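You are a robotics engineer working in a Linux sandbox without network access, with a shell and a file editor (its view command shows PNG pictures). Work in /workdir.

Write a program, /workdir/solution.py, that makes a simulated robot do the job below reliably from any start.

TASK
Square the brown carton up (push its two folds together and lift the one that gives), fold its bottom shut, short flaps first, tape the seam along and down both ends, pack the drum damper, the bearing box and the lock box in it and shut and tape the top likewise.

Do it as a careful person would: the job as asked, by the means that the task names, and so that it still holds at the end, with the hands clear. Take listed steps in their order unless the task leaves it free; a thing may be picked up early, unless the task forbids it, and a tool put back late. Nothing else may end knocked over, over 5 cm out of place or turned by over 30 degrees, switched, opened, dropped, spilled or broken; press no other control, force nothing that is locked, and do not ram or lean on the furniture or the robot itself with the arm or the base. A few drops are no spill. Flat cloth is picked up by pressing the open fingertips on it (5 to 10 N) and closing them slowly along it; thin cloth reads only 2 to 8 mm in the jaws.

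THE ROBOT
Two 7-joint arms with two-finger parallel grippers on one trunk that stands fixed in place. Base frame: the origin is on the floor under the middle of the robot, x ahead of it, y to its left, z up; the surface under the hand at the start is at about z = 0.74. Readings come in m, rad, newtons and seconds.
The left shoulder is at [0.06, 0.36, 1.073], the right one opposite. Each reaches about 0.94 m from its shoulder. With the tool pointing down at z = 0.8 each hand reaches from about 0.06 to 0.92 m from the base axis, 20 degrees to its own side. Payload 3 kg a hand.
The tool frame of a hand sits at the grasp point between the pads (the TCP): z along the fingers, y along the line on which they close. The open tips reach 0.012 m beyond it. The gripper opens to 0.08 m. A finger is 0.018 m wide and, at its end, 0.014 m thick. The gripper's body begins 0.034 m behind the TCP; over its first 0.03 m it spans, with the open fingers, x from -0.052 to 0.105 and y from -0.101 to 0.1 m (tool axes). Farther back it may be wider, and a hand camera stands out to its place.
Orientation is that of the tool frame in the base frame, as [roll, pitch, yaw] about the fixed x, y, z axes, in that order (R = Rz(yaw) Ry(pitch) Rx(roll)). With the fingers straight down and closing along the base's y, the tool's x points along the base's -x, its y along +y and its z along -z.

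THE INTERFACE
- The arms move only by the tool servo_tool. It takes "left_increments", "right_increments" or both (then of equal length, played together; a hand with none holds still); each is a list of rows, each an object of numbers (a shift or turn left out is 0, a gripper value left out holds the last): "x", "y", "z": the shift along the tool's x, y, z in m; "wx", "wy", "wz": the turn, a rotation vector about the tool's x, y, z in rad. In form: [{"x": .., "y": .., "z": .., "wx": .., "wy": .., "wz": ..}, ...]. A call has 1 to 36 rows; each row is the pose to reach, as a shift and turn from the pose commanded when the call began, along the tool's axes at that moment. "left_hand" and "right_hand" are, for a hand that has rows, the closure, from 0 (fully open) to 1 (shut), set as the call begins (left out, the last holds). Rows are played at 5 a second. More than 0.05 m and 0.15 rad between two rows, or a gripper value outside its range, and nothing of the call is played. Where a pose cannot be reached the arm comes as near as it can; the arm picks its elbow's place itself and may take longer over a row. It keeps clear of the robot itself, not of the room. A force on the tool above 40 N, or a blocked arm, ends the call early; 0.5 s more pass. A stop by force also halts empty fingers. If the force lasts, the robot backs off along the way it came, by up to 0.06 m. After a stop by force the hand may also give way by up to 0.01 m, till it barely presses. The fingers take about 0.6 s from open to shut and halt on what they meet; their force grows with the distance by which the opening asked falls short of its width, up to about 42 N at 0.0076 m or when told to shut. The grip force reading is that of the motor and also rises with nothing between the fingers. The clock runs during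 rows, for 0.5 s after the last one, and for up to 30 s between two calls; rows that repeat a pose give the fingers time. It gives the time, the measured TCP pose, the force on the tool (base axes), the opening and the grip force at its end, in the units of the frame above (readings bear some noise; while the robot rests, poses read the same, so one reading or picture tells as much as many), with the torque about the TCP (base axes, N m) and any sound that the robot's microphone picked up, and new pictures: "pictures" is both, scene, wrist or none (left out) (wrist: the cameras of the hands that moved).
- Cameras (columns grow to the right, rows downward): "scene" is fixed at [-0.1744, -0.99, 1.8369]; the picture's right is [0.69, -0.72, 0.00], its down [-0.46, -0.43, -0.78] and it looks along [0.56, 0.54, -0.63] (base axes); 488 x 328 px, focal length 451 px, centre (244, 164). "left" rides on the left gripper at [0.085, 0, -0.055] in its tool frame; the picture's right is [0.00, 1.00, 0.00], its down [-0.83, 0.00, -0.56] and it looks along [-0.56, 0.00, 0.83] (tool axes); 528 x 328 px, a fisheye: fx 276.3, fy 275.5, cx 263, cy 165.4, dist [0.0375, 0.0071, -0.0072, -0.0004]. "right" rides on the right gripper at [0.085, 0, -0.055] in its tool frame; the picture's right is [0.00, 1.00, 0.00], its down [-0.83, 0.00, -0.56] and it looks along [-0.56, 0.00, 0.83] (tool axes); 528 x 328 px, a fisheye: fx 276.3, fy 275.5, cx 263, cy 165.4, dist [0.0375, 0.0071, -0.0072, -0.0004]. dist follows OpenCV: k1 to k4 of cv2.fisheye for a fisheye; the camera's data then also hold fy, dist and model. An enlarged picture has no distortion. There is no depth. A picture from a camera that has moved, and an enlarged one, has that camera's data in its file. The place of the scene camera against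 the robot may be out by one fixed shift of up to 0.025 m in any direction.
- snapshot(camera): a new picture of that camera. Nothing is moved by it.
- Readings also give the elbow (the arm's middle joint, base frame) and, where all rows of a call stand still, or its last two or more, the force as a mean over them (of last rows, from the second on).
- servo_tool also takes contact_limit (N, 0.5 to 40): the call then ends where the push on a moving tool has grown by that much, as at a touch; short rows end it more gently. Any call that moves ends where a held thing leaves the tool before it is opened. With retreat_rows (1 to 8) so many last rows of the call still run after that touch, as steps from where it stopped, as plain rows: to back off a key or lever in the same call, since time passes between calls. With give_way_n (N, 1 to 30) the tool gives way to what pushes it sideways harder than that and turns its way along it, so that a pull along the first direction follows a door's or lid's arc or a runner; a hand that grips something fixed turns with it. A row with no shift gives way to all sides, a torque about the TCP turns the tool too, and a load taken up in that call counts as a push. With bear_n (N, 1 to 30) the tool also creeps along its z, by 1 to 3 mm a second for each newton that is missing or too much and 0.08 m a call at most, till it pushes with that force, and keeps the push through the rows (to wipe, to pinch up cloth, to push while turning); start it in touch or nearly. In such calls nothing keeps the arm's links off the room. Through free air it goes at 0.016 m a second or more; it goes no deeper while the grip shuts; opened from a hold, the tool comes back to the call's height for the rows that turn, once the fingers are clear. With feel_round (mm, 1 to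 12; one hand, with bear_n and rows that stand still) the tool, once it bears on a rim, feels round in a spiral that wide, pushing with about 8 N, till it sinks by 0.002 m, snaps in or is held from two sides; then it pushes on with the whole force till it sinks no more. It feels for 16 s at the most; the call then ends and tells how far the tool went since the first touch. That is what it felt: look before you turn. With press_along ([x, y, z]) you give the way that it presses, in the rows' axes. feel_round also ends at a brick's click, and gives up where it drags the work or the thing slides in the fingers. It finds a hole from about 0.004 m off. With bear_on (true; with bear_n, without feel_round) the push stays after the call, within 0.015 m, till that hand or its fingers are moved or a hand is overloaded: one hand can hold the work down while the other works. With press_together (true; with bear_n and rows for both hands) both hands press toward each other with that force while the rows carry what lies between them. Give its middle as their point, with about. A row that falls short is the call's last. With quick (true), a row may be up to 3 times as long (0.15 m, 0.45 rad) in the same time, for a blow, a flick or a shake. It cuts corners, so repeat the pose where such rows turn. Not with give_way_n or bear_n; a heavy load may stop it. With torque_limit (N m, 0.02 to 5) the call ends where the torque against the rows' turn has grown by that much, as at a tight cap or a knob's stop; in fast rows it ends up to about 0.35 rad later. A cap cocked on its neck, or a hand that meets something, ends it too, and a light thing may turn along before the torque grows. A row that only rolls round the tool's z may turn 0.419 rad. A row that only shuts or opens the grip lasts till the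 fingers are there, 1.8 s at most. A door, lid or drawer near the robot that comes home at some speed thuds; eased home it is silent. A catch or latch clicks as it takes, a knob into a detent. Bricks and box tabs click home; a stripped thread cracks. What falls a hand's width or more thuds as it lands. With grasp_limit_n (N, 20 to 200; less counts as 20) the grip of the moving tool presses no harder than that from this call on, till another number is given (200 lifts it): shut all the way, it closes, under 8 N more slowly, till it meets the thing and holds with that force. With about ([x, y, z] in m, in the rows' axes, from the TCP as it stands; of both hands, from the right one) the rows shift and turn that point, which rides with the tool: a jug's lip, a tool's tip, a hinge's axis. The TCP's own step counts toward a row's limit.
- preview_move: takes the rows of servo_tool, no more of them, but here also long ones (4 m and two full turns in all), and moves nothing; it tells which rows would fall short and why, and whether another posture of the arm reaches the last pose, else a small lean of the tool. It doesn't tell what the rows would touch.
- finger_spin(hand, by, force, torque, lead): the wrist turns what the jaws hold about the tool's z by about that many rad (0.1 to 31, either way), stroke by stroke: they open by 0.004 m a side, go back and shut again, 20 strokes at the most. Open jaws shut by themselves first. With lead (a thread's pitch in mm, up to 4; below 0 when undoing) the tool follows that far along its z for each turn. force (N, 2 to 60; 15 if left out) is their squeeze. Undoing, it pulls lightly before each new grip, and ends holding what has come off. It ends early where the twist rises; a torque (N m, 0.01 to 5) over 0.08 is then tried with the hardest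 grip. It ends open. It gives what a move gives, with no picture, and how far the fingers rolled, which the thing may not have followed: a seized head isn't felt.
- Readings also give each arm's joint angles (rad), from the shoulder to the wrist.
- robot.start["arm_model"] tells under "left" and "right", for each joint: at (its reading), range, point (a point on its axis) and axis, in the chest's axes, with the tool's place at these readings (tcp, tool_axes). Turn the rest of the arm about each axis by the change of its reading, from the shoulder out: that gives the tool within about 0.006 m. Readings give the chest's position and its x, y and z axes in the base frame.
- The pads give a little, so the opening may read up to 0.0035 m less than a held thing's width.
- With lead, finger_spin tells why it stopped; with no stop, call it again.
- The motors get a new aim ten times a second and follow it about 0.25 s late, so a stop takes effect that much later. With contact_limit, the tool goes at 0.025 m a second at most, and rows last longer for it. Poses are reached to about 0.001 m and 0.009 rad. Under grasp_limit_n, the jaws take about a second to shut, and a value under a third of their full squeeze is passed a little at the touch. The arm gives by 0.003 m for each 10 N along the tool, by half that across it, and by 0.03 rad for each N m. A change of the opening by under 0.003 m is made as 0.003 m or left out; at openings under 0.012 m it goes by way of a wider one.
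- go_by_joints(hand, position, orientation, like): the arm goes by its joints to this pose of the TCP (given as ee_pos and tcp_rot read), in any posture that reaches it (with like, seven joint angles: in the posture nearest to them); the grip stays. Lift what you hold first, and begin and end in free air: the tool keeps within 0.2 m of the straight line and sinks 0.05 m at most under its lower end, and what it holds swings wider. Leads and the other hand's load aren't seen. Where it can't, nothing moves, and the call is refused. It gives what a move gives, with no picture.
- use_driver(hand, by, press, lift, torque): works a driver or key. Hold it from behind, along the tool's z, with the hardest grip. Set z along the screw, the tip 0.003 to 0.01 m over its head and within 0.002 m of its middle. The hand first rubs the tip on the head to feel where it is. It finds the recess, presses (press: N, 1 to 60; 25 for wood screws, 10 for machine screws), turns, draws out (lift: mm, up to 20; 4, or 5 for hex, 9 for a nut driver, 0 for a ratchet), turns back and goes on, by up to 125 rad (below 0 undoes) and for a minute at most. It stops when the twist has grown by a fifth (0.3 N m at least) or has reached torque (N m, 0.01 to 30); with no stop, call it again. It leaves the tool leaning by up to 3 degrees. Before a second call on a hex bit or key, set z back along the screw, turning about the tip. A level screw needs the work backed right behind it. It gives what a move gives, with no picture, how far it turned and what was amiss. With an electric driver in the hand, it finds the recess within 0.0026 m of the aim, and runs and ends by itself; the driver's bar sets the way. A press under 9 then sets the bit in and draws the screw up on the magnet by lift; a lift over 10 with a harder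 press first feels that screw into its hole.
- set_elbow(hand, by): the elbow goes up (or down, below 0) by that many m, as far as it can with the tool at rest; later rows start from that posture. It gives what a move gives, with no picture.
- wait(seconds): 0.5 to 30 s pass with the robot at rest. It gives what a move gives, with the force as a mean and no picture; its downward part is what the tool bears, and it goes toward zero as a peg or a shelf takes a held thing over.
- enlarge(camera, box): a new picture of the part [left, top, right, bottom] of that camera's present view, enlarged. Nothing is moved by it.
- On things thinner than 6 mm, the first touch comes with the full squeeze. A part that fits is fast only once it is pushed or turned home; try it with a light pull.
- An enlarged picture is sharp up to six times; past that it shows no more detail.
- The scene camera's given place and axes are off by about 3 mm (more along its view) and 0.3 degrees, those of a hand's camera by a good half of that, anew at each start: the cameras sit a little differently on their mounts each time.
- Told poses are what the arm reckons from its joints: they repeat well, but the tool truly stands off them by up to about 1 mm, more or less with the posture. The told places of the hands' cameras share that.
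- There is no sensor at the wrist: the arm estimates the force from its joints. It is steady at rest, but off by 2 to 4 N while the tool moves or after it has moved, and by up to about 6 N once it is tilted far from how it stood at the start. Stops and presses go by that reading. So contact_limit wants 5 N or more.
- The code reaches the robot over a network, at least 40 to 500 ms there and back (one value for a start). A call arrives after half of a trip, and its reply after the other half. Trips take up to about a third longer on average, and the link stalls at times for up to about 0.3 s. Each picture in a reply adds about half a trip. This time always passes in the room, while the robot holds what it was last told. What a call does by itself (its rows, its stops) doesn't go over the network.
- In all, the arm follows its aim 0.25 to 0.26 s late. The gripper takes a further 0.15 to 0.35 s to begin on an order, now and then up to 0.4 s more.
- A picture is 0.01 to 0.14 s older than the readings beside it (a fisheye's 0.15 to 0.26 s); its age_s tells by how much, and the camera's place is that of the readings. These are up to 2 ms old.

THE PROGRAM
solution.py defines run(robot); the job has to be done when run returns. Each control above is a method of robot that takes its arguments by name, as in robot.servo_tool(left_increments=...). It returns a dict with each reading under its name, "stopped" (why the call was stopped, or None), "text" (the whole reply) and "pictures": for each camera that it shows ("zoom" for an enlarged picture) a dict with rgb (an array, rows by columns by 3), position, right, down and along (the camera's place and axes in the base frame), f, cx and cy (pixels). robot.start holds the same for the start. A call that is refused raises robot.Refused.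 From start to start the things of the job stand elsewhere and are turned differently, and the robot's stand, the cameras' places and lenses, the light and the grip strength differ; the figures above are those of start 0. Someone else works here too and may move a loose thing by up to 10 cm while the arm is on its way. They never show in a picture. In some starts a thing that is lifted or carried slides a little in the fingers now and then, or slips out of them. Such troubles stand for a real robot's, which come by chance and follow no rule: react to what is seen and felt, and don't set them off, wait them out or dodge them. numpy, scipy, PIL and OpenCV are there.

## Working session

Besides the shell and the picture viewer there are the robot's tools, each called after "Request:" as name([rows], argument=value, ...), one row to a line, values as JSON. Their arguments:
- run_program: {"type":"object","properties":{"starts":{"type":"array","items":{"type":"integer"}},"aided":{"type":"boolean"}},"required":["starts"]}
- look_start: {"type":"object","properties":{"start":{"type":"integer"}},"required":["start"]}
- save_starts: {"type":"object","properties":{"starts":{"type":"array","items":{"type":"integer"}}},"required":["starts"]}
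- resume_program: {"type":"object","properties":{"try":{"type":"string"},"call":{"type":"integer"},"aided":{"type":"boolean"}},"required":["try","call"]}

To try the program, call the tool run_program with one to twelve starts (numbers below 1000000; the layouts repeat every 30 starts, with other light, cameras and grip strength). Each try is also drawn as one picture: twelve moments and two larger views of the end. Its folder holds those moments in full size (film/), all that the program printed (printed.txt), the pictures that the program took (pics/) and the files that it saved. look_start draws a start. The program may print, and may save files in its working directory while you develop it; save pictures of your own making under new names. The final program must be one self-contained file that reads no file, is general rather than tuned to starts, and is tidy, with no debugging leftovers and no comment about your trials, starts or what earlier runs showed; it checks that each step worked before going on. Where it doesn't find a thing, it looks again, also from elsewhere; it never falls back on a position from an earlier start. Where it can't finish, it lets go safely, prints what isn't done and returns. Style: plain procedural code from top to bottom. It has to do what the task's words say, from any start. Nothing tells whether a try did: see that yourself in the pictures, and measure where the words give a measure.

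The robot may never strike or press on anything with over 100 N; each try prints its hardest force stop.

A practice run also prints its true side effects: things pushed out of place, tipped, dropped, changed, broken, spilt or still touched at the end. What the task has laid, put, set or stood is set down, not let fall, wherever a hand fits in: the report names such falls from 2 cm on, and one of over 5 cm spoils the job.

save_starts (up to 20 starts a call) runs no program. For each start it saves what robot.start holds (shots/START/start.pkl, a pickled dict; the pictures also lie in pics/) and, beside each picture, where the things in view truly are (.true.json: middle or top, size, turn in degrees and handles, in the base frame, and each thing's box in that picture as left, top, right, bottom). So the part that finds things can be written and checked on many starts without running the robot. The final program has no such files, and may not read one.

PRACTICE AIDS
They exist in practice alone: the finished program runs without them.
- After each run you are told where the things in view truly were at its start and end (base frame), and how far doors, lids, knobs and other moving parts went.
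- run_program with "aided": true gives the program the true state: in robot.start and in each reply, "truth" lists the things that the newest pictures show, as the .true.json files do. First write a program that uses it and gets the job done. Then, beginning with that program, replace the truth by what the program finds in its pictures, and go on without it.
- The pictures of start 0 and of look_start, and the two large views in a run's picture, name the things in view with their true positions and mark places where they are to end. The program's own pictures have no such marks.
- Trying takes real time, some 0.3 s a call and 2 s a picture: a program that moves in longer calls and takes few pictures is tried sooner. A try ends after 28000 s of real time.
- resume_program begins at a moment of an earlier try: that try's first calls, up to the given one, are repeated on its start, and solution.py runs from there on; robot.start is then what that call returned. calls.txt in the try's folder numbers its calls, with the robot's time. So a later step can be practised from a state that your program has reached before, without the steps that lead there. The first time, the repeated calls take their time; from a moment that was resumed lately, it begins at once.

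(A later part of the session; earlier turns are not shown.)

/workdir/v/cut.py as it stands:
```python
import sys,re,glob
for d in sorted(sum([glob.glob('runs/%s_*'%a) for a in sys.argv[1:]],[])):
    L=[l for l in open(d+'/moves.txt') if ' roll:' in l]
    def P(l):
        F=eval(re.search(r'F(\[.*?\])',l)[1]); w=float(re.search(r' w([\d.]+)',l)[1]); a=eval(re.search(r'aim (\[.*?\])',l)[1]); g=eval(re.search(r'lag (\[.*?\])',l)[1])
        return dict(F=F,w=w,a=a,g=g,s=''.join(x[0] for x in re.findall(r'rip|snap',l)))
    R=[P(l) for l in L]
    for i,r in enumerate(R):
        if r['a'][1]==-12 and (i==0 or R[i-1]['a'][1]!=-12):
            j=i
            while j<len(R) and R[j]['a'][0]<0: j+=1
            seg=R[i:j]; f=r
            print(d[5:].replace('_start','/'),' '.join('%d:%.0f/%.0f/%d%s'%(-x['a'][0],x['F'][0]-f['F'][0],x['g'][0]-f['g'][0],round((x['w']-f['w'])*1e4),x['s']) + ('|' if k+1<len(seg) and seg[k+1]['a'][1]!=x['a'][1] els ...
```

Request:
run_program(starts=[2051,2057,2048,2056], aided=true)

```text
start 2051: the program ran to its end; ended at 391 s after 215 calls; force stops 0; side effects: none; picture: runs/092_start2051/film.png
truly, at the start (base frame, m): drum damper middle [0.785, 0.017, 0.753], turned -6.0 degrees; brown carton inside top [0.675, -0.143, 0.818], turned -111.0 degrees; bearing box middle [0.704, 0.188, 0.752], turned -74.0 degrees; lock box middle [0.861, 0.111, 0.759], turned -16.0 degrees; brown carton back bottom flap middle [0.581, -0.268, 0.751], turned to 0.0 degrees (shut 90.0, open 0.0); brown carton right bottom flap middle [0.574, -0.298, 0.744], turned to -0.0 degrees (shut 90.0, open 0.0); brown carton back wall middle [0.664, -0.299, 0.751], turned to 178.0 degrees (shut 90.0, open 0.0); brown carton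 right wall middle [0.654, -0.328, 0.744], turned to 2.0 degrees (shut 90.0, open 0.0); brown carton front bottom flap middle [0.634, -0.128, 0.742], turned to 0.0 degrees (shut 90.0, open 0.0); brown carton back top flap middle [0.747, -0.331, 0.751], turned to 0.0 degrees (shut 90.0, open 0.0); brown carton right top flap middle [0.733, -0.357, 0.744], turned to -0.0 degrees (shut 90.0, open 0.0); brown carton left bottom flap middle [0.648, -0.101, 0.748], turned to 0.0 degrees (shut 90.0, open 0.0); brown carton left wall middle [0.728, -0.131, 0.748], turned to 2.0 degrees (shut 90.0, open 0.0); brown carton front top flap middle [0.8, -0.19, 0.742], turned to 0.0 degrees (shut 90.0, open 0.0); brown carton left top flap middle [0.807, -0.161, 0.748], turned to 0.0 degrees (shut 90.0, open 0.0)
truly, at the end (base frame, m): brown carton middle [0.659, 0.014, 0.866], turned -179.0 degrees; drum damper middle [0.723, 0.303, 0.753], turned 0.0 degrees; brown carton inside top [0.66, -0.063, 0.911], turned -179.0 degrees; bearing box middle [0.722, 0.213, 0.752], turned -90.0 degrees; lock box middle [0.721, 0.393, 0.759], turned -1.0 degrees; brown carton back bottom flap middle [0.658, -0.101, 0.917], turned to 89.7 degrees (shut 90.0, open 0.0); brown carton front bottom flap middle [0.66, -0.024, 0.917], turned to 90.1 degrees (shut 90.0, open 0.0); brown carton back wall middle [0.659, -0.14, 0.866], turned to 91.3 degrees (shut 90.0, open 0.0); brown carton right bottom flap middle [0.59, -0.065, 0.913], turned to 89.7 degrees (shut 90.0, open 0.0); brown carton left bottom flap middle [0.727, -0.061, 0.913], turned to 89.7 degrees (shut 90.0, open 0.0); brown carton right wall middle [0.552, -0.065, 0.866], turned to 88.7 degrees (shut 90.0, open 0.0); brown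 carton left wall middle [0.766, -0.061, 0.866], turned to 88.7 degrees (shut 90.0, open 0.0); brown carton back top flap middle [0.659, -0.139, 0.778], turned to 1.3 degrees (shut 90.0, open 0.0); brown carton front top flap middle [0.659, 0.013, 0.778], turned to 1.6 degrees (shut 90.0, open 0.0); brown carton right top flap middle [0.552, -0.065, 0.782], turned to -0.0 degrees (shut 90.0, open 0.0)
truly, parts that move: brown carton back bottom flap turns from 90 (shut) to 0 (open) degrees: 0 at the start, -0.1 to 90 on the way, 89.7 at the end; brown carton right bottom flap turns from 90 (shut) to 0 (open) degrees: -0 at the start, -0 to 117.8 on the way, 89.7 at the end; brown carton back wall turns from 90 (shut) to 0 (open) degrees: 178 at the start, 45 to 178 on the way, 91.3 at the end; brown carton right wall turns from 90 (shut) to 0 (open) degrees: 2 at the start, 2 to 135 on the way, 88.7 at the end; brown carton front bottom flap turns from 90 (shut) to 0 (open) degrees: 0 at the start, 0 to 90.1 on the way, 90.1 at the end; brown carton back top flap turns from 90 (shut) to 0 (open) degrees: 0 at the start, 0 to 4 on the way, 1.3 at the end; brown carton right top flap turns from 90 (shut) to 0 (open) degrees: -0 at the start, -0 to -0 on the way, -0 at the end; brown carton left bottom flap turns from 90 (shut) to 0 (open) degrees: 0 at the start, 0 to 118.4 on the way, 89.7 at the end
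The carton is packed and taped at the bottom and the top.

start 2057: the program ran to its end; ended at 348 s after 189 calls; force stops 0; side effects: none; picture: runs/092_start2057/film.png
truly, at the start (base frame, m): brown carton middle [0.719, -0.174, 0.742], turned -78.0 degrees; drum damper middle [0.754, 0.09, 0.753], turned 17.0 degrees; brown carton inside top [0.675, -0.184, 0.818], turned -78.0 degrees; bearing box middle [0.706, 0.2, 0.752], turned -96.0 degrees; lock box middle [0.886, 0.18, 0.759], turned -8.0 degrees; brown carton back bottom flap middle [0.664, -0.339, 0.751], turned to 0.0 degrees (shut 90.0, open 0.0); brown carton front bottom flap middle [0.632, -0.193, 0.742], turned to 0.0 degrees (shut 90.0, open 0.0); brown carton right bottom flap middle [0.674, -0.368, 0.744], turned to -0.0 degrees (shut 90.0, open 0.0); brown carton left bottom flap middle [0.629, -0.163, 0.748], turned to 0.0 degrees (shut 90.0, open 0.0); brown carton back wall middle [0.751, -0.32, 0.751], turned to 178.0 degrees (shut 90.0, open 0.0); brown carton right wall middle [0.757, -0.35, 0.744], turned to 2.0 degrees (shut 90.0, open 0.0); brown carton left wall middle [0.712, -0.145, 0.748], turned to 2.0 degrees (shut 90.0, open 0.0); brown carton back top flap middle [0.838, -0.302, 0.751], turned to 0.0 degrees (shut 90.0, open 0.0); red tape gun middle [0.736, -0.541, 0.769], turned 3.0 degrees; brown carton right top flap middle [0.84, -0.332, 0.744], turned to -0.0 degrees (shut 90.0, open 0.0); brown carton left top flap middle [0.795, -0.126, 0.748], turned to 0.0 degrees (shut 90.0, open 0.0)
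truly, at the end (base frame, m): brown carton middle [0.663, -0.012, 0.866], turned -176.0 degrees; drum damper middle [0.723, 0.31, 0.753], turned 0.0 degrees; brown carton inside top [0.668, -0.089, 0.911], turned -176.0 degrees; bearing box middle [0.706, 0.2, 0.752], turned -96.0 degrees; lock box middle [0.886, 0.18, 0.759], turned -8.0 degrees; brown carton back bottom flap middle [0.665, -0.128, 0.917], turned to 89.7 degrees (shut 90.0, open 0.0); brown carton front bottom flap middle [0.665, -0.051, 0.917], turned to 90.2 degrees (shut 90.0, open 0.0); brown carton right bottom flap middle [0.597, -0.095, 0.913], turned to 89.9 degrees (shut 90.0, open 0.0); brown carton back wall middle [0.667, -0.166, 0.866], turned to 92.1 degrees (shut 90.0, open 0.0); brown carton left bottom flap middle [0.734, -0.084, 0.913], turned to 89.9 degrees (shut 90.0, open 0.0); brown carton right wall middle [0.559, -0.096, 0.866], turned to 87.9 degrees (shut 90.0, open 0.0); brown carton left wall middle [0.772, -0.083, 0.866], turned to 87.9 degrees (shut 90.0, open 0.0); brown carton back top flap middle [0.667, -0.165, 0.778], turned to 1.3 degrees (shut 90.0, open 0.0); brown carton front top flap middle [0.663, -0.013, 0.778], turned to 0.6 degrees (shut 90.0, open 0.0); brown carton right top flap middle [0.559, -0.096, 0.782], turned to -0.0 degrees (shut 90.0, open 0.0); brown carton left top flap middle [0.772, -0.083, 0.782], turned to 0.0 degrees (shut 90.0, open 0.0)
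truly, parts that move: brown carton back bottom flap turns from 90 (shut) to 0 (open) degrees: 0 at the start, -0.2 to 90.1 on the way, 89.7 at the end; brown carton front bottom flap turns from 90 (shut) to 0 (open) degrees: 0 at the start, 0 to 90.3 on the way, 90.2 at the end; brown carton right bottom flap turns from 90 (shut) to 0 (open) degrees: -0 at the start, -0 to 119 on the way, 89.9 at the end; brown carton left bottom flap turns from 90 (shut) to 0 (open) degrees: 0 at the start, 0 to 119.4 on the way, 89.9 at the end; brown carton back wall turns from 90 (shut) to 0 (open) degrees: 178 at the start, 45 to 178 on the way, 92.1 at the end; brown carton right wall turns from 90 (shut) to 0 (open) degrees: 2 at the start, 2 to 135 on the way, 87.9 at the end; brown carton left wall turns from 90 (shut) to 0 (open) degrees: 2 at the start, 2 to 135 on the way, 87.9 at the end; brown carton back top flap turns from 90 (shut) to 0 (open) degrees: 0 at the start, 0 to 5.3 on the way, 1.3 at the end
The carton is packed and taped at the bottom and the top.

start 2048: the program ran to its end; ended at 407 s after 203 calls; force stops 0; side effects: none; picture: runs/092_start2048/film.png
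truly, at the start (base frame, m): brown carton middle [0.707, -0.172, 0.742], turned -88.0 degrees; drum damper middle [0.737, 0.04, 0.753], turned -4.0 degrees; brown carton inside top [0.663, -0.173, 0.818], turned -88.0 degrees; bearing box middle [0.603, 0.171, 0.752], turned -49.0 degrees; lock box middle [0.724, 0.192, 0.759], turned -20.0 degrees; brown carton back bottom flap middle [0.623, -0.325, 0.751], turned to 0.0 degrees (shut 90.0, open 0.0); brown carton right bottom flap middle [0.628, -0.355, 0.744], turned to -0.0 degrees (shut 90.0, open 0.0); brown carton front bottom flap middle [0.618, -0.175, 0.742], turned to 0.0 degrees (shut 90.0, open 0.0); brown carton left bottom flap middle [0.622, -0.145, 0.748], turned to 0.0 degrees (shut 90.0, open 0.0); brown carton back wall middle [0.712, -0.322, 0.751], turned to 178.0 degrees (shut 90.0, open 0.0); brown carton right wall middle [0.713, -0.352, 0.744], turned to 2.0 degrees (shut 90.0, open 0.0); brown carton left wall middle [0.706, -0.142, 0.748], turned to 2.0 degrees (shut 90.0, open 0.0); brown carton back top flap middle [0.8, -0.319, 0.751], turned to 0.0 degrees (shut 90.0, open 0.0)
truly, at the end (base frame, m): brown carton middle [0.66, -0.015, 0.866], turned -178.0 degrees; drum damper middle [0.721, 0.31, 0.753], turned 0.0 degrees; brown carton inside top [0.664, -0.092, 0.911], turned -178.0 degrees; bearing box middle [0.72, 0.4, 0.752], turned -90.0 degrees; lock box middle [0.724, 0.192, 0.759], turned -20.0 degrees; brown carton back bottom flap middle [0.66, -0.131, 0.917], turned to 89.8 degrees (shut 90.0, open 0.0); brown carton front bottom flap middle [0.662, -0.053, 0.917], turned to 90.2 degrees (shut 90.0, open 0.0); brown carton right bottom flap middle [0.592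, -0.096, 0.913], turned to 89.9 degrees (shut 90.0, open 0.0); brown carton back wall middle [0.662, -0.169, 0.866], turned to 92.2 degrees (shut 90.0, open 0.0); brown carton left bottom flap middle [0.73, -0.088, 0.913], turned to 89.9 degrees (shut 90.0, open 0.0); brown carton right wall middle [0.554, -0.097, 0.866], turned to 87.8 degrees (shut 90.0, open 0.0); brown carton left wall middle [0.768, -0.087, 0.866], turned to 87.8 degrees (shut 90.0, open 0.0); brown carton back top flap middle [0.662, -0.168, 0.778], turned to 1.3 degrees (shut 90.0, open 0.0); brown carton front top flap middle [0.66, -0.015, 0.778], turned to 0.7 degrees (shut 90.0, open 0.0); brown carton right top flap middle [0.554, -0.096, 0.782], turned to -0.0 degrees (shut 90.0, open 0.0)
truly, parts that move: brown carton back bottom flap turns from 90 (shut) to 0 (open) degrees: 0 at the start, 0 to 90.3 on the way, 89.8 at the end; brown carton right bottom flap turns from 90 (shut) to 0 (open) degrees: -0 at the start, -0 to 119.9 on the way, 89.9 at the end; brown carton front bottom flap turns from 90 (shut) to 0 (open) degrees: 0 at the start, 0 to 90.3 on the way, 90.2 at the end; brown carton left bottom flap turns from 90 (shut) to 0 (open) degrees: 0 at the start, 0 to 117.6 on the way, 89.9 at the end; brown carton back wall turns from 90 (shut) to 0 (open) degrees: 178 at the start, 45 to 178 on the way, 92.2 at the end; brown carton right wall turns from 90 (shut) to 0 (open) degrees: 2 at the start, 2 to 135 on the way, 87.8 at the end; brown carton left wall turns from 90 (shut) to 0 (open) degrees: 2 at the start, 2 to 135 on the way, 87.8 at the end; brown carton back top flap turns from 90 (shut) to 0 (open) degrees: 0 at the start, 0 to 5.2 on the way, 1.3 at the end
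The carton is packed and taped at the bottom and the top.

start 2056: the program ran to its end; ended at 499 s after 216 calls; force stops 0; side effects: none; picture: runs/092_start2056/film.png
truly, at the start (base frame, m): brown carton middle [0.654, -0.086, 0.742], turned -76.0 degrees; drum damper middle [0.75, 0.08, 0.753], turned 11.0 degrees; brown carton inside top [0.61, -0.097, 0.818], turned -76.0 degrees; bearing box middle [0.649, 0.2, 0.752], turned -95.0 degrees; lock box middle [0.752, 0.232, 0.759], turned -30.0 degrees; brown carton back bottom flap middle [0.603, -0.253, 0.751], turned to 0.0 degrees (shut 90.0, open 0.0); brown carton back wall middle [0.69, -0.231, 0.751], turned to 178.0 degrees (shut 90.0, open 0.0); brown carton front bottom flap middle [0.567, -0.107, 0.742], turned to 0.0 degrees (shut 90.0, open 0.0); brown carton left bottom flap middle [0.564, -0.077, 0.748], turned to 0.0 degrees (shut 90.0, open 0.0); brown carton back top flap middle [0.776, -0.21, 0.751], turned to 0.0 degrees (shut 90.0, open 0.0); brown carton left wall middle [0.646, -0.057, 0.748], turned to 2.0 degrees (shut 90.0, open 0.0); brown carton front top flap middle [0.74, -0.064, 0.742], turned to 0.0 degrees (shut 90.0, open 0.0); brown carton left top flap middle [0.729, -0.036, 0.748], turned to 0.0 degrees (shut 90.0, open 0.0)
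truly, at the end (base frame, m): brown carton middle [0.657, -0.012, 0.866], turned -178.0 degrees; drum damper middle [0.725, 0.34, 0.753], turned 0.0 degrees; brown carton inside top [0.659, -0.088, 0.911], turned -178.0 degrees; bearing box middle [0.602, 0.25, 0.752], turned 90.0 degrees; lock box middle [0.75, 0.25, 0.759], turned 0.0 degrees; brown carton back bottom flap middle [0.657, -0.127, 0.917], turned to 89.7 degrees (shut 90.0, open 0.0); brown carton front bottom flap middle [0.658, -0.05, 0.917], turned to 90.2 degrees (shut 90.0, open 0.0); brown carton back wall middle [0.658, -0.165, 0.866], turned to 91.5 degrees (shut 90.0, open 0.0); brown carton right bottom flap middle [0.589, -0.091, 0.913], turned to 89.9 degrees (shut 90.0, open 0.0); brown carton left bottom flap middle [0.726, -0.085, 0.913], turned to 89.9 degrees (shut 90.0, open 0.0); brown carton right wall middle [0.551, -0.092, 0.866], turned to 88.5 degrees (shut 90.0, open 0.0); brown carton left wall middle [0.764, -0.085, 0.866], turned to 88.5 degrees (shut 90.0, open 0.0); brown carton back top flap middle [0.658, -0.164, 0.778], turned to 1.3 degrees (shut 90.0, open 0.0); brown carton front top flap middle [0.657, -0.012, 0.778], turned to 1.3 degrees (shut 90.0, open 0.0); brown carton right top flap middle [0.551, -0.091, 0.782], turned to -0.0 degrees (shut 90.0, open 0.0)
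truly, parts that move: brown carton back bottom flap turns from 90 (shut) to 0 (open) degrees: 0 at the start, -0.2 to 90.1 on the way, 89.7 at the end; brown carton back wall turns from 90 (shut) to 0 (open) degrees: 178 at the start, 45 to 178 on the way, 91.5 at the end; brown carton front bottom flap turns from 90 (shut) to 0 (open) degrees: 0 at the start, 0 to 90.3 on the way, 90.2 at the end; brown carton left bottom flap turns from 90 (shut) to 0 (open) degrees: 0 at the start, 0 to 117.4 on the way, 89.9 at the end; brown carton back top flap turns from 90 (shut) to 0 (open) degrees: 0 at the start, 0 to 4.1 on the way, 1.3 at the end; brown carton left wall turns from 90 (shut) to 0 (open) degrees: 2 at the start, 2 to 135 on the way, 88.5 at the end; brown carton front top flap turns from 90 (shut) to 0 (open) degrees: 0 at the start, 0 to 2 on the way, 1.3 at the end; brown carton left top flap turns from 90 (shut) to 0 (open) degrees: 0 at the start, 0 to 0 on the way, 0 at the end
The carton is packed and taped at the bottom and the top.
```

```bash
cd /workdir && cp final_v4.py solution.py; python3 v/cut.py 092; for s in 2057; do grep -n "bear_down\|roll:\|tape_seam\|lay_tape" runs/092_start$s/moves.txt | sed 's/^[0-9]*://; s/ t[0-9]* / /; s/r \[[^]]*\] //; s/heard://; s/the microphone picked up//' | cut -c1-130; done
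```

```text
092/2048 124:-0/-0/0 122:-4/-1/0 120:-6/-2/0r| 117:-7/-2/0r| 116:-7/-2/0r 121:-1/0/0 121:-4/-2/0s 121:-4/-2/0
092/2051 124:-3/-2/0 122:-6/-3/0r| 117:-8/-3/0r| 116:-8/-4/0r 121:-1/-1/0 121:-3/-3/0s 121:-3/-3/0
092/2056 124:-1/0/0 122:-5/-1/0r| 117:-4/-2/0r| 116:-7/-2/0r 121:1/1/0 121:-4/-1/0s 121:-4/-1/0
092/2057 124:-1/0/0 122:-5/-1/0 120:-7/-1/0r| 117:-4/-1/0r| 116:-6/-1/0r 121:1/1/0 121:-3/-0/0s 121:-3/-0/0
#107 bear_down:1106 l [0.5891, -0.0822, 0.9345] F[-1.0, -2.0, 12.0] w0.0508
#126 tape_seam:1489 l [0.5892, -0.082, 0.9343] F[-1.0, -1.0, 12.0] w0.0514
#127 roll:1388 F[2.9, 0.5, -6.3] w0.0220 aim [116.0, -50.5] lag [2.5, -0.1] L12
#128 roll:1388 F[4.6, 0.3, -6.7] w0.0220 aim [113.0, -50.5] lag [4.5, -0.2] L12
#129 roll:1388 F[5.1, 1.5, -8.9] w0.0220 aim [110.0, -40.5] lag [6.9, -0.4] L12  rip
#130 roll:1388 F[7.7, 1.0, -9.7] w0.0224 aim [107.0, -10.0] lag [6.0, 0.7] L12  rip, rip
#131 roll:1388 F[-0.4, -1.3, -6.0] w0.0220 aim [112.0, 8.0] lag [0.2, -0.1] L11
#132 roll:1388 F[0.8, -0.2, -5.0] w0.0220 aim [99.0, 19.0] lag [-0.5, -0.2] L11
#133 roll:1388 F[1.4, -0.6, 0.9] w0.0220 aim [99.0, 11.5] lag [0.2, 2.4] L11  rip
#134 roll:1388 F[1.5, -0.6, 1.5] w0.0220 aim [99.0, 11.5] lag [0.2, 3.0] L11
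#135 roll:1388 F[1.5, -0.6, 3.1] w0.0220 aim [99.0, 11.5] lag [0.2, 3.5] L11
#136 roll:1388 F[1.7, 0.6, 2.7] w0.0220 aim [80.0, 11.5] lag [0.8, 3.5] L11  rip
#137 roll:1388 F[1.5, -0.5, 2.2] w0.0220 aim [55.0, 11.5] lag [0.3, 3.6] L11  rip
#138 roll:1388 F[2.0, 0.7, 4.5] w0.0220 aim [20.0, 11.5] lag [0.4, 3.5] L11  rip
#139 lay_tape:1423 l [0.5688, -0.001, 0.9796] F[1.0, -1.0, -1.0] w0.0514
#140 lay_tape:1424 l [0.6809, -0.0231, 0.9536] F[-3.0, 2.0, -1.0] w0.0637
#141 bear_down:1106 l [0.6805, -0.0239, 0.9341] F[-4.0, -1.0, 7.0] w0.0633
#142 roll:1388 F[2.2, 0.2, 2.7] w0.0220 aim [-34.5, 10.8] lag [3.1, 3.8] L6  rip, rip, rip
#143 roll:1388 F[1.4, 1.5, 2.3] w0.0220 aim [-100.0, 10.0] lag [3.0, 3.5] L6  rip, rip, rip, rip
#144 roll:1388 F[0.1, -0.3, -7.0] w0.0220 aim [-128.0, -12.0] lag [-1.2, -1.2] L6
#145 roll:1388 F[-0.2, 0.8, -6.5] w0.0220 aim [-127.0, -12.0] lag [-0.6, -0.9] L6
#146 roll:1388 F[-1.1, 0.7, -6.5] w0.0220 aim [-124.0, -12.0] lag [-1.0, -1.1] L6
#147 roll:1388 F[-4.6, 0.8, -7.4] w0.0220 aim [-122.0, -12.0] lag [-2.0, -1.7] L5
#148 roll:1388 F[-6.7, 0.6, -7.2] w0.0220 aim [-120.0, -12.0] lag [-2.5, -1.8] L5  rip
#149 roll:1388 F[-4.3, 0.2, -6.3] w0.0220 aim [-117.5, -34.5] lag [-2.4, -1.2] L4  rip
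#150 roll:1388 F[-6.0, -0.5, -5.3] w0.0220 aim [-116.5, -50.5] lag [-2.4, -1.9] L4  rip
#151 roll:1388 F[1.0, -0.7, -6.9] w0.0220 aim [-121.0, -50.5] lag [-0.3, 0.1] L5
#152 roll:1388 F[-2.8, -0.6, -6.7] w0.0220 aim [-121.0, -50.5] lag [-1.3, -0.7] L5  snap
#153 roll:1388 F[-2.8, -0.6, -7.3] w0.0220 aim [-121.0, -50.5] lag [-1.4, -0.8] L5
```

```bash
cd /workdir && grep -c "tape #.*False" runs/07[1-9]*/seen.txt runs/08[0-3]*/seen.txt | awk -F: '{n++; if ($2>0) print $0} END {print n" runs"}'; cat > v/durs.py <<'EOF'
import sys
for d in sys.argv[1:]:
    L=[l.split() for l in open('runs/%s/calls.txt'%d)]
    t=[float(l[1]) for l in L]; k=[l[3] for l in L]
    i=0
    while i<len(L):
        j=i
        while j<len(L) and k[j]=='servo_tool': j+=1
        if j-i>=30 and k[i-1]=='snapshot':
            dt=[t[m]-t[m-1] for m in range(i,j)]; b=min(dt)
            print(d[4:],'#%d'%(i+1),j-i,' '.join('%d'%round((x-b)/0.2) for x in dt)); break
        i=j+1
EOF
python3 v/durs.py 091_start2046 091_start2050 091_start2053 091_start2054 091_start2048 091_start2056 091_start2051 091_start2057 090_start2038 087_start2032
```

```text
runs/072_start109/seen.txt:1
runs/082_start25/seen.txt:1
53 runs
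start2046 #136 37 1 6 1 3 13 9 11 3 2 5 6 8 6 18 4 2 2 22 24 32 22 2 2 7 6 2 35 0 2 7 31 7 7 9 12 4 4
start2050 #138 39 0 5 2 3 12 9 10 2 1 1 4 5 8 5 18 3 1 1 2 1 21 24 32 21 1 6 5 2 34 0 1 6 33 7 8 8 9 3 4
start2053 #139 39 1 4 1 3 12 9 9 2 1 4 2 5 8 5 18 3 1 1 1 22 24 32 21 2 1 7 5 1 34 0 2 6 31 7 9 8 9 3 4
start2054 #124 37 1 5 1 3 12 9 10 2 4 5 8 5 18 3 1 1 21 24 32 21 1 1 1 6 5 2 34 0 1 7 30 6 9 8 9 2 4
start2048 #137 36 1 6 1 3 12 8 10 2 4 5 8 6 18 3 1 21 24 32 21 1 1 1 7 5 2 34 0 1 7 31 6 7 8 13 3 4
start2056 #150 37 1 5 1 3 12 10 10 2 4 6 8 6 18 3 1 2 21 24 32 21 1 1 1 7 5 2 34 0 1 8 31 7 9 9 11 3 5
start2051 #149 46 0 4 1 3 12 9 9 2 4 4 7 5 20 2 21 24 32 21 1 1 1 1 1 1 1 1 1 1 1 1 1 1 6 5 1 34 0 1 6 32 6 12 8 11 3 4
start2057 #124 48 0 4 2 3 12 9 10 2 0 1 4 5 8 5 18 2 21 24 32 20 1 1 0 1 1 0 1 1 0 1 1 0 1 1 5 5 2 33 0 1 6 30 6 7 8 9 3 4
start2038 #137 44 0 6 1 3 4 12 10 11 2 1 2 4 5 7 5 17 3 1 2 22 24 32 22 1 2 1 2 1 2 1 7 5 2 35 0 1 7 30 6 10 8 9 3 5
start2032 #123 44 0 4 0 3 11 9 10 1 1 1 3 6 7 5 18 3 1 1 20 24 32 21 1 1 0 1 1 1 0 1 5 5 6 34 0 0 7 28 6 8 7 12 2 4
```

```bash
cd /workdir && cmp solution.py final_v4.py && echo same && wc -l solution.py && python3 -c "import ast;ast.parse(open('solution.py').read());print('ok')" && grep -n -i -E "open\(|pickle|imwrite|\.save\(|truth|aided|debug|TODO|start [0-9]|trial" solution.py
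```

```text
same
1553 solution.py
ok
384:                for trial in (best + step, best - step):
385:                    gain = score(trial) - top
387:                        best, top = trial, top + gain
```

```bash
cd /workdir && sed -n 1,400p solution.py
```

```text
"""Square up a flat carton, shut and tape its bottom, pack three parts, shut and tape its top.

Lengths are in m and angles in degrees. Poses are 4 x 4 matrices in the base frame.
"""
import re
from contextlib import suppress
from types import SimpleNamespace

import cv2
import numpy as np
from scipy.spatial.transform import Rotation

X, Y, Z = np.eye(3)
HANDS = ("left", "right")
SIDE = {"left": 1, "right": -1}
TABLE = 0.74

# The carton: inner length and width, wall height, flap length, board thickness.
LENGTH, WIDTH, WALL, FLAP, BOARD = 0.21, 0.15, 0.101, 0.076, 0.0035

DAMPER, BEARING, LOCK = "drum damper", "bearing box", "lock box"
PARTS = {DAMPER: (0.166, 0.026, 0.027), BEARING: (0.056, 0.056, 0.024), LOCK: (0.09, 0.05, 0.038)}

# The tape gun's frame lies on the table under its middle, x toward its roller.
GUN_HANDLE = 0.022
GUN_GRIP = np.array([-0.041, -0.017, 0.029])
GUN_ROLLER = np.array([0.141, -0.0505, 0.029])
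GUN_HUB = np.array([0.038, 0.008, 0.058])

S = SimpleNamespace()  # the robot, its last reply, the commanded poses and what has been seen


class NotDone(Exception):
    """A step could not be finished."""


def must(worked, trouble):
    if not worked:
        raise NotDone(trouble)


# ---------------------------------------------------------------- geometry

def unit(v):
    return np.asarray(v, float) / np.linalg.norm(v)


def sin(angle):
    return np.sin(np.radians(angle))


def cos(angle):
    return np.cos(np.radians(angle))


def wrap(angle, period=360):
    return (angle + period / 2) % period - period / 2


def bearing_of(v):
    return np.degrees(np.arctan2(v[1], v[0]))


def rot(axis, angle):
    return Rotation.from_rotvec(unit(axis) * np.radians(angle)).as_matrix()


def pose(place=(0, 0, 0), axes=np.eye(3)):
    T = np.eye(4)
    T[:3, :3], T[:3, 3] = axes, place
    return T


def on_table(x, y, yaw=0):
    return pose([x, y, TABLE], rot(Z, yaw))


def inv(T):
    return pose(-T[:3, :3].T @ T[:3, 3], T[:3, :3].T)


def at(T, points):
    return np.asarray(points, float) @ T[:3, :3].T + T[:3, 3]


def shifted(T, shift):
    return pose(T[:3, 3] + shift, T[:3, :3])


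def raised(T, height):
    return shifted(T, Z * height)


def turn_between(A, B):
    return Rotation.from_matrix(A[:3, :3].T @ B[:3, :3]).as_rotvec()


def apart(A, B):
    return np.linalg.norm(A[:3, 3] - B[:3, 3]), np.degrees(np.linalg.norm(turn_between(A, B)))


def blend(A, B, s):
    turn = Rotation.from_rotvec(s * turn_between(A, B)).as_matrix()
    return pose(A[:3, 3] + s * (B[:3, 3] - A[:3, 3]), A[:3, :3] @ turn)


def corners(low, high):
    return np.array([(x, y, z) for x in (low[0], high[0]) for y in (low[1], high[1]) for z in (low[2], high[2])])


def downward(heading, tilt=0):
    """Tool axes with the fingers down, the camera toward heading and the wrist leaning away from it by tilt."""
    return rot(Z, heading) @ rot(Y, -tilt) @ np.diag([1.0, -1.0, -1.0])


def fingertip(place, axes, edge):
    """The tool pose that puts a fingertip edge at place: +1 is the camera's side, -1 the other."""
    return pose(place, axes) @ pose([-0.008 * edge, 0, -0.012])


def shoulder(hand):
    return np.array([0.06, 0.36 * SIDE[hand], 1.073])


def azimuth(hand, T):
    return bearing_of(at(T, [0, 0, -0.21]) - shoulder(hand))


def wrist_roll(hand, T):
    """About how far the last joint is turned at T; it has room from -209 to 119."""
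    x, y = T[:3, 0], T[:3, 1]
    return wrap(SIDE[hand] * (bearing_of([x[0] - y[1], x[1] + y[0]]) - azimuth(hand, T)) - 135) - 45


def heading_of(hand, T):
    """The camera's heading, counted within the range that the wrist can roll through."""
    return azimuth(hand, T) + SIDE[hand] * (wrist_roll(hand, T) + 180)


def in_reach(hand, T, stretch=0.695):
    """Whether the arm gets to T with room left in its wrist and no more stretch than that from shoulder to wrist."""
    x, y, z = at(inv(T), shoulder(hand))
    out = (at(T, [0, 0, -0.21]) - shoulder(hand))[:2]
    lean = np.degrees(np.arcsin(T[:2, 2] @ unit(out)))
    return np.hypot(np.hypot(x, y) - 0.088, z + 0.21) < stretch and -190 < wrist_roll(hand, T) < 90 and lean < 150 * np.linalg.norm(out) - 46


# ---------------------------------------------------------------- moving

def reading(hand, name):
    return np.array(S.reply[f"{hand}_{name}"])


def measured(hand):
    return pose(reading(hand, "ee_pos"), Rotation.from_euler("xyz", reading(hand, "tcp_rot")).as_matrix())


def jaws(hand):
    return float(reading(hand, "gripper_width"))


def row_to(start, T):
    values = [*at(inv(start), T[:3, 3]), *turn_between(start, T)]
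    return dict(zip(("x", "y", "z", "wx", "wy", "wz"), map(float, values)))


def rows_through(ways, step, turn):
    """Poses at most step and turn apart that take each hand through its way, all hands in time with each other."""
    legs = max(map(len, ways.values()))
    ways = {hand: [S.aim[hand]] + way + [way[-1]] * (legs - len(way)) for hand, way in ways.items()}
    rows = []
    for i in range(legs):
        count = max(1, int(np.ceil(max(np.max(np.divide(apart(way[i], way[i + 1]), (step, turn))) for way in ways.values()))))
        rows += [{hand: blend(way[i], way[i + 1], (k + 1) / count) for hand, way in ways.items()} for k in range(count)]
    return rows


def play(rows, options):
    """Play the rows in one call. Returns whether all hands got to the last one. A stop also ends the push of a resting hand."""
    increments = {f"{hand}_increments": [row_to(S.aim[hand], row[hand]) for row in rows] for hand in rows[0]}
    S.reply = S.robot.servo_tool(**increments, **options)
    S.sounds += re.findall(r"\b(?:rip|snap)\b", S.reply["text"])
    if S.reply["stopped"]:
        S.aim = {hand: measured(hand) for hand in HANDS}
        return False
    arrived = True
    for hand, T in rows[-1].items():
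        distance, angle = apart(T, measured(hand))
        allowed = 0.005 if f"{hand} hand out of reach" in S.reply["text"] else 0.012
        short = distance > allowed + 0.0006 * np.linalg.norm(reading(hand, "contact_force")) or angle > 5
        S.aim[hand] = measured(hand) if short else T
        arrived = arrived and not short
    return arrived


def move(left=None, right=None, step=0.04, turn=8.0, rest=0, opening=None, **options):
    """Take the hands through their poses together. Returns whether they went all the way.

    A single row at which the arms would come too near each other is left out.
    """
    ways = {hand: way if isinstance(way, list) else [way] for hand, way in zip(HANDS, (left, right)) if way is not None}
    for hand, width in (opening or {}).items():
        ways.setdefault(hand, [S.aim[hand]])
        options[f"{hand}_hand"] = float(np.clip(1 - width / 0.08, 0, 1))
    rows, left_out, S.sounds = rows_through(ways, step, turn), 0, []
    rows += rows[-1:] * rest
    while rows:
        if play(rows[:36], options):
            rows = rows[36:]
            continue
        near = re.search(r"row (\d+): the arm would meet", S.reply["text"])
        if not near or left_out == 3:
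            return False
        rows, left_out = rows[int(near[1]):] or rows[-1:], left_out + 1
        rows = rows_through({hand: [row[hand] for row in rows] for hand in ways}, 0.045, 8.2)
    return True


def go(left=None, right=None, **options):
    must(move(left, right, **options), f"a hand was held up ({S.reply['stopped'] or 'it fell short'})")


def set_jaws(hand, width):
    move(opening={hand: width}, rest=4)
    return jaws(hand)


def way_to(hand, T, start=None):
    """Poses on a straight line to T that roll the wrist round the side where it has room."""
    start = S.aim[hand] if start is None else start
    first, last = heading_of(hand, start), heading_of(hand, T)
    A, B = start @ pose(axes=rot(Z, first)), T @ pose(axes=rot(Z, last))
    return [blend(A, B, s) @ pose(axes=rot(Z, -first - s * (last - first))) for s in np.linspace(0, 1, 7)[1:]]


def travel(left=None, right=None, **options):
    """Take the hands through free air; an arm that runs out of room in a joint changes its posture and goes on."""
    goals = {hand: T for hand, T in zip(HANDS, (left, right)) if T is not None}
    if not move(**{hand: way_to(hand, T) for hand, T in goals.items()}, **options):
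        must(not S.reply["stopped"], f"a hand was held up ({S.reply['stopped']})")
        straighten(goals)
        go(**{hand: way_to(hand, T) for hand, T in goals.items()}, **options)


def lift_to(height, hands=HANDS):
    """Draw the hands straight up, if they are lower."""
    ways = {hand: raised(S.aim[hand], height - S.aim[hand][2, 3]) for hand in hands if S.aim[hand][2, 3] < height - 0.005}
    if ways:
        move(**ways)


def back_off():
    """Draw both hands back from whatever they bear on, and up."""
    move(*(raised(S.aim[hand] @ pose([0, 0, -0.04]), 0.03) for hand in HANDS))
    lift_to(1.05)


def straighten(hands=HANDS):
    """Send the arms to S.aim by their joints. The hands must be in free air.

    That takes out the offset that a stop leaves between an arm's own aim and S.aim,
    and brings a twisted arm back to its plain posture, in which all joints have room.
    """
    for hand in hands:
        joints, T = reading(hand, "joint angles"), S.aim[hand]
        if abs(joints[2]) > 0.35 or abs(joints[4]) > 1.6:
            joints = np.radians([-SIDE[hand] * azimuth(hand, T), 20, 0, 105, 0, 55, wrist_roll(hand, T)])
        with suppress(S.robot.Refused):
            S.reply = S.robot.go_by_joints(hand=hand, position=T[:3, 3].tolist(), like=joints.tolist(),
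                                           orientation=Rotation.from_matrix(T[:3, :3]).as_euler("xyz").tolist())
            S.aim[hand] = measured(hand) if S.reply["stopped"] else T


# ---------------------------------------------------------------- seeing

# A hand's camera in the tool frame: its place and the way it looks.
CAMERA_PLACE, CAMERA_VIEW = np.array([0.085, 0, -0.055]), np.array([-0.56, 0, 0.83])
KEY_COLOUR = {DAMPER: "red", BEARING: "blue", LOCK: "yellow"}


def plane(xs, ys, z):
    return np.stack(np.broadcast_arrays(np.reshape(xs, (-1, 1)), np.reshape(ys, (1, -1)), z), axis=-1)


def sample(picture, points):
    """A fisheye picture's tones at a grid of points; NaN where they are out of view or behind the open fingers."""
    x, y, z = np.moveaxis((points - picture["position"]) @ np.array([picture["right"], picture["down"], picture["along"]]).T, -1, 0)
    angle = np.arctan2(np.hypot(x, y), z)
    scale = angle * np.polyval([*picture["dist"][::-1], 1], angle ** 2) / (np.hypot(x, y) + 1e-9)
    right, down = np.float32(x * scale), np.float32(y * scale)
    tones = cv2.remap(picture["tones"], np.float32(picture["cx"] - 0.5 + picture["f"] * right), np.float32(picture["cy"] - 0.5 + picture["fy"] * down),
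                      cv2.INTER_LINEAR, borderValue=(np.nan,) * 3)
    tones[(down > 0.21) & (abs(right) > 0.32) & (abs(right) < 0.36 + 0.85 * down) | (down > 0.55) | (angle > 1.2)] = np.nan
    return tones


def rays(picture, pixels):
    """The directions, in the base frame, in which a fisheye picture sees the pixels (column, row)."""
    lens = np.array([[picture["f"], 0, picture["cx"] - 0.5], [0, picture["fy"], picture["cy"] - 0.5], [0, 0, 1]])
    flat = cv2.fisheye.undistortPoints(np.asarray(pixels, float).reshape(-1, 1, 2), lens, np.array(picture["dist"], float))[:, 0]
    return flat @ np.array([picture["right"], picture["down"]]) + picture["along"]


def with_tones(picture):
    """Add the logarithms of red / green, green / blue and brightness, each against that of the grey table."""
    red, green, blue = np.moveaxis(np.log(cv2.GaussianBlur(np.float32(picture["rgb"]), (0, 0), 0.6) + 3), -1, 0)
    picture["tones"] = np.dstack([red - green, green - blue, green])
    table = sample(picture, plane(np.arange(0.58, 0.87, 0.01), np.arange(-0.7, 0.4, 0.01), TABLE)).reshape(-1, 3)
    table = table[np.abs(table[:, :2]).max(axis=1) < 0.17]
    picture["tones"] -= np.median(table if len(table) else np.zeros((1, 3)), axis=0).astype(np.float32)
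    return picture


def look(hands=HANDS):
    """Pictures from the resting hands. Each camera's place is tied to its tool's pose, since the moves go by that."""
    S.reply = S.robot.wait(seconds=0.5)
    pictures = [dict(S.robot.snapshot(camera=hand)["pictures"][hand]) for hand in hands]
    for hand, picture in zip(hands, pictures):
        picture["position"] = picture["position"] + np.clip(at(measured(hand), CAMERA_PLACE) - picture["position"], -0.003, 0.003)
    return [with_tones(picture) for picture in pictures]


def evidence(tones, colour):
    """From 1 where the tones surely are of that colour to -1 where they are not; 0 where nothing is seen."""
    warm, yellow, bright = np.moveaxis(tones, -1, 0)
    margins = {"card": [yellow - 0.17, warm - 0.06, 0.6 - warm, 1.0 - yellow],
               "tape": [yellow - 0.52, warm - 0.28, 0.62 - warm],
               "red": [warm - 0.42, warm - yellow - 0.15],
               "gun": [warm - 0.25, warm + yellow - 0.5],
               "blue": [-yellow - 0.2, -warm - 0.13],
               "yellow": [yellow - 0.55, yellow - 2.8 * warm - 0.05],
               "white": [0.2 - np.hypot(warm, yellow), (bright - 0.35) / 2],
               "table": [0.09 - np.hypot(warm, yellow), (0.5 - abs(bright)) / 2],
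               "part": [np.maximum(np.maximum(abs(yellow) - 0.2, warm - 0.3), (bright - 0.5) / 2)]}[colour]
    return np.float32(np.nan_to_num(np.clip(np.min(margins, axis=0) / 0.08, -1, 1)))


def spots(pictures, colour, height, least):
    """Where the patches of a colour with at least so many pixels lie if they are at that height, the largest first."""
    found = []
    for picture in pictures:
        _, _, stats, middles = cv2.connectedComponentsWithStats(np.uint8(evidence(picture["tones"], colour) > 0))
        for area, middle in zip(stats[1:, cv2.CC_STAT_AREA], middles[1:]):
            ray = rays(picture, middle)[0] if area >= least else Z
            if ray[2] < 0:
                found.append((area, picture["position"] + ray * (height - picture["position"][2]) / ray[2]))
    return [place for _, place in sorted(found, key=lambda entry: -entry[0])]


def fit(pictures, middle, radius, model, starts, steps):
    """Move a model near middle till its outline covers its colours best in the pictures.

    The model turns values into convex pieces for each colour. Returns the values, their score and
    a quality up to 1 that tells how well the first colour fills its outline and ends at it.
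    """
    views = []
    for picture in pictures:
        along, distance = unit(middle - picture["position"]), np.linalg.norm(middle - picture["position"])
        right = unit(np.cross(picture["down"], along))
        axes = np.array([right, np.cross(along, right), along])
        reach = np.tan(np.arcsin(min(radius / distance, 0.72)))
        half = int(min(550 * reach, 210))
        tones = sample(picture, picture["position"] + plane(*[np.linspace(-reach, reach, 2 * half + 1)] * 2, 1.0)[..., [1, 0, 2]] @ axes)
        views.append(SimpleNamespace(place=picture["position"], axes=axes, focal=half / reach, half=half, seen=~np.isnan(tones[..., 0]),
                                     area=(reach / half) ** 2, maps={colour: evidence(tones, colour) for colour in model(starts[0])}))

    def outline(view, pieces):
        mask = np.zeros(view.seen.shape, np.uint8)
        for piece in pieces:
            local = (piece - view.place) @ view.axes.T
            cv2.fillConvexPoly(mask, cv2.convexHull(np.int32(16 * (view.focal * local[:, :2] / local[:, 2:] + view.half) + 0.5)), 1, shift=4)
        return mask

    def score(values):
        masks = [(view, colour, outline(view, pieces)) for colour, pieces in model(values).items() for view in views]
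        return sum(cv2.mean(view.maps[colour], mask)[0] * cv2.countNonZero(mask) * view.area for view, colour, mask in masks)

    best = max(np.array(starts, float), key=score)
    top = score(best)
    for scale in (1, 0.5, 0.25, 0.12, 0.06, 0.03):
        for _ in range(12):
            before = top
            for step in np.diag(steps)[np.array(steps) > 0] * scale:
                for trial in (best + step, best - step):
                    gain = score(trial) - top
                    if gain > 0.0002 * abs(top):
                        best, top = trial, top + gain
                        break
            if top == before:
                break
    (colour, pieces), inside, around, whole = next(iter(model(best).items())), [], [], 0
    for view in views:
        mask = outline(view, pieces)
        inside += list(view.maps[colour][view.seen & (mask > 0)] > 0)
        around += list(view.maps[colour][view.seen & (cv2.dilate(mask, np.ones((25, 25))) > cv2.dilate(mask, np.ones((11, 11))))] < 0)
        whole = max(whole, np.sum(view.seen & (mask > 0)) / max(mask.sum(), 1))
    return best, top, min(np.mean(inside), np.mean(around)) if whole > 0.5 and around else 0.0


def find(pictures, places, radius, model, period, enough):
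```

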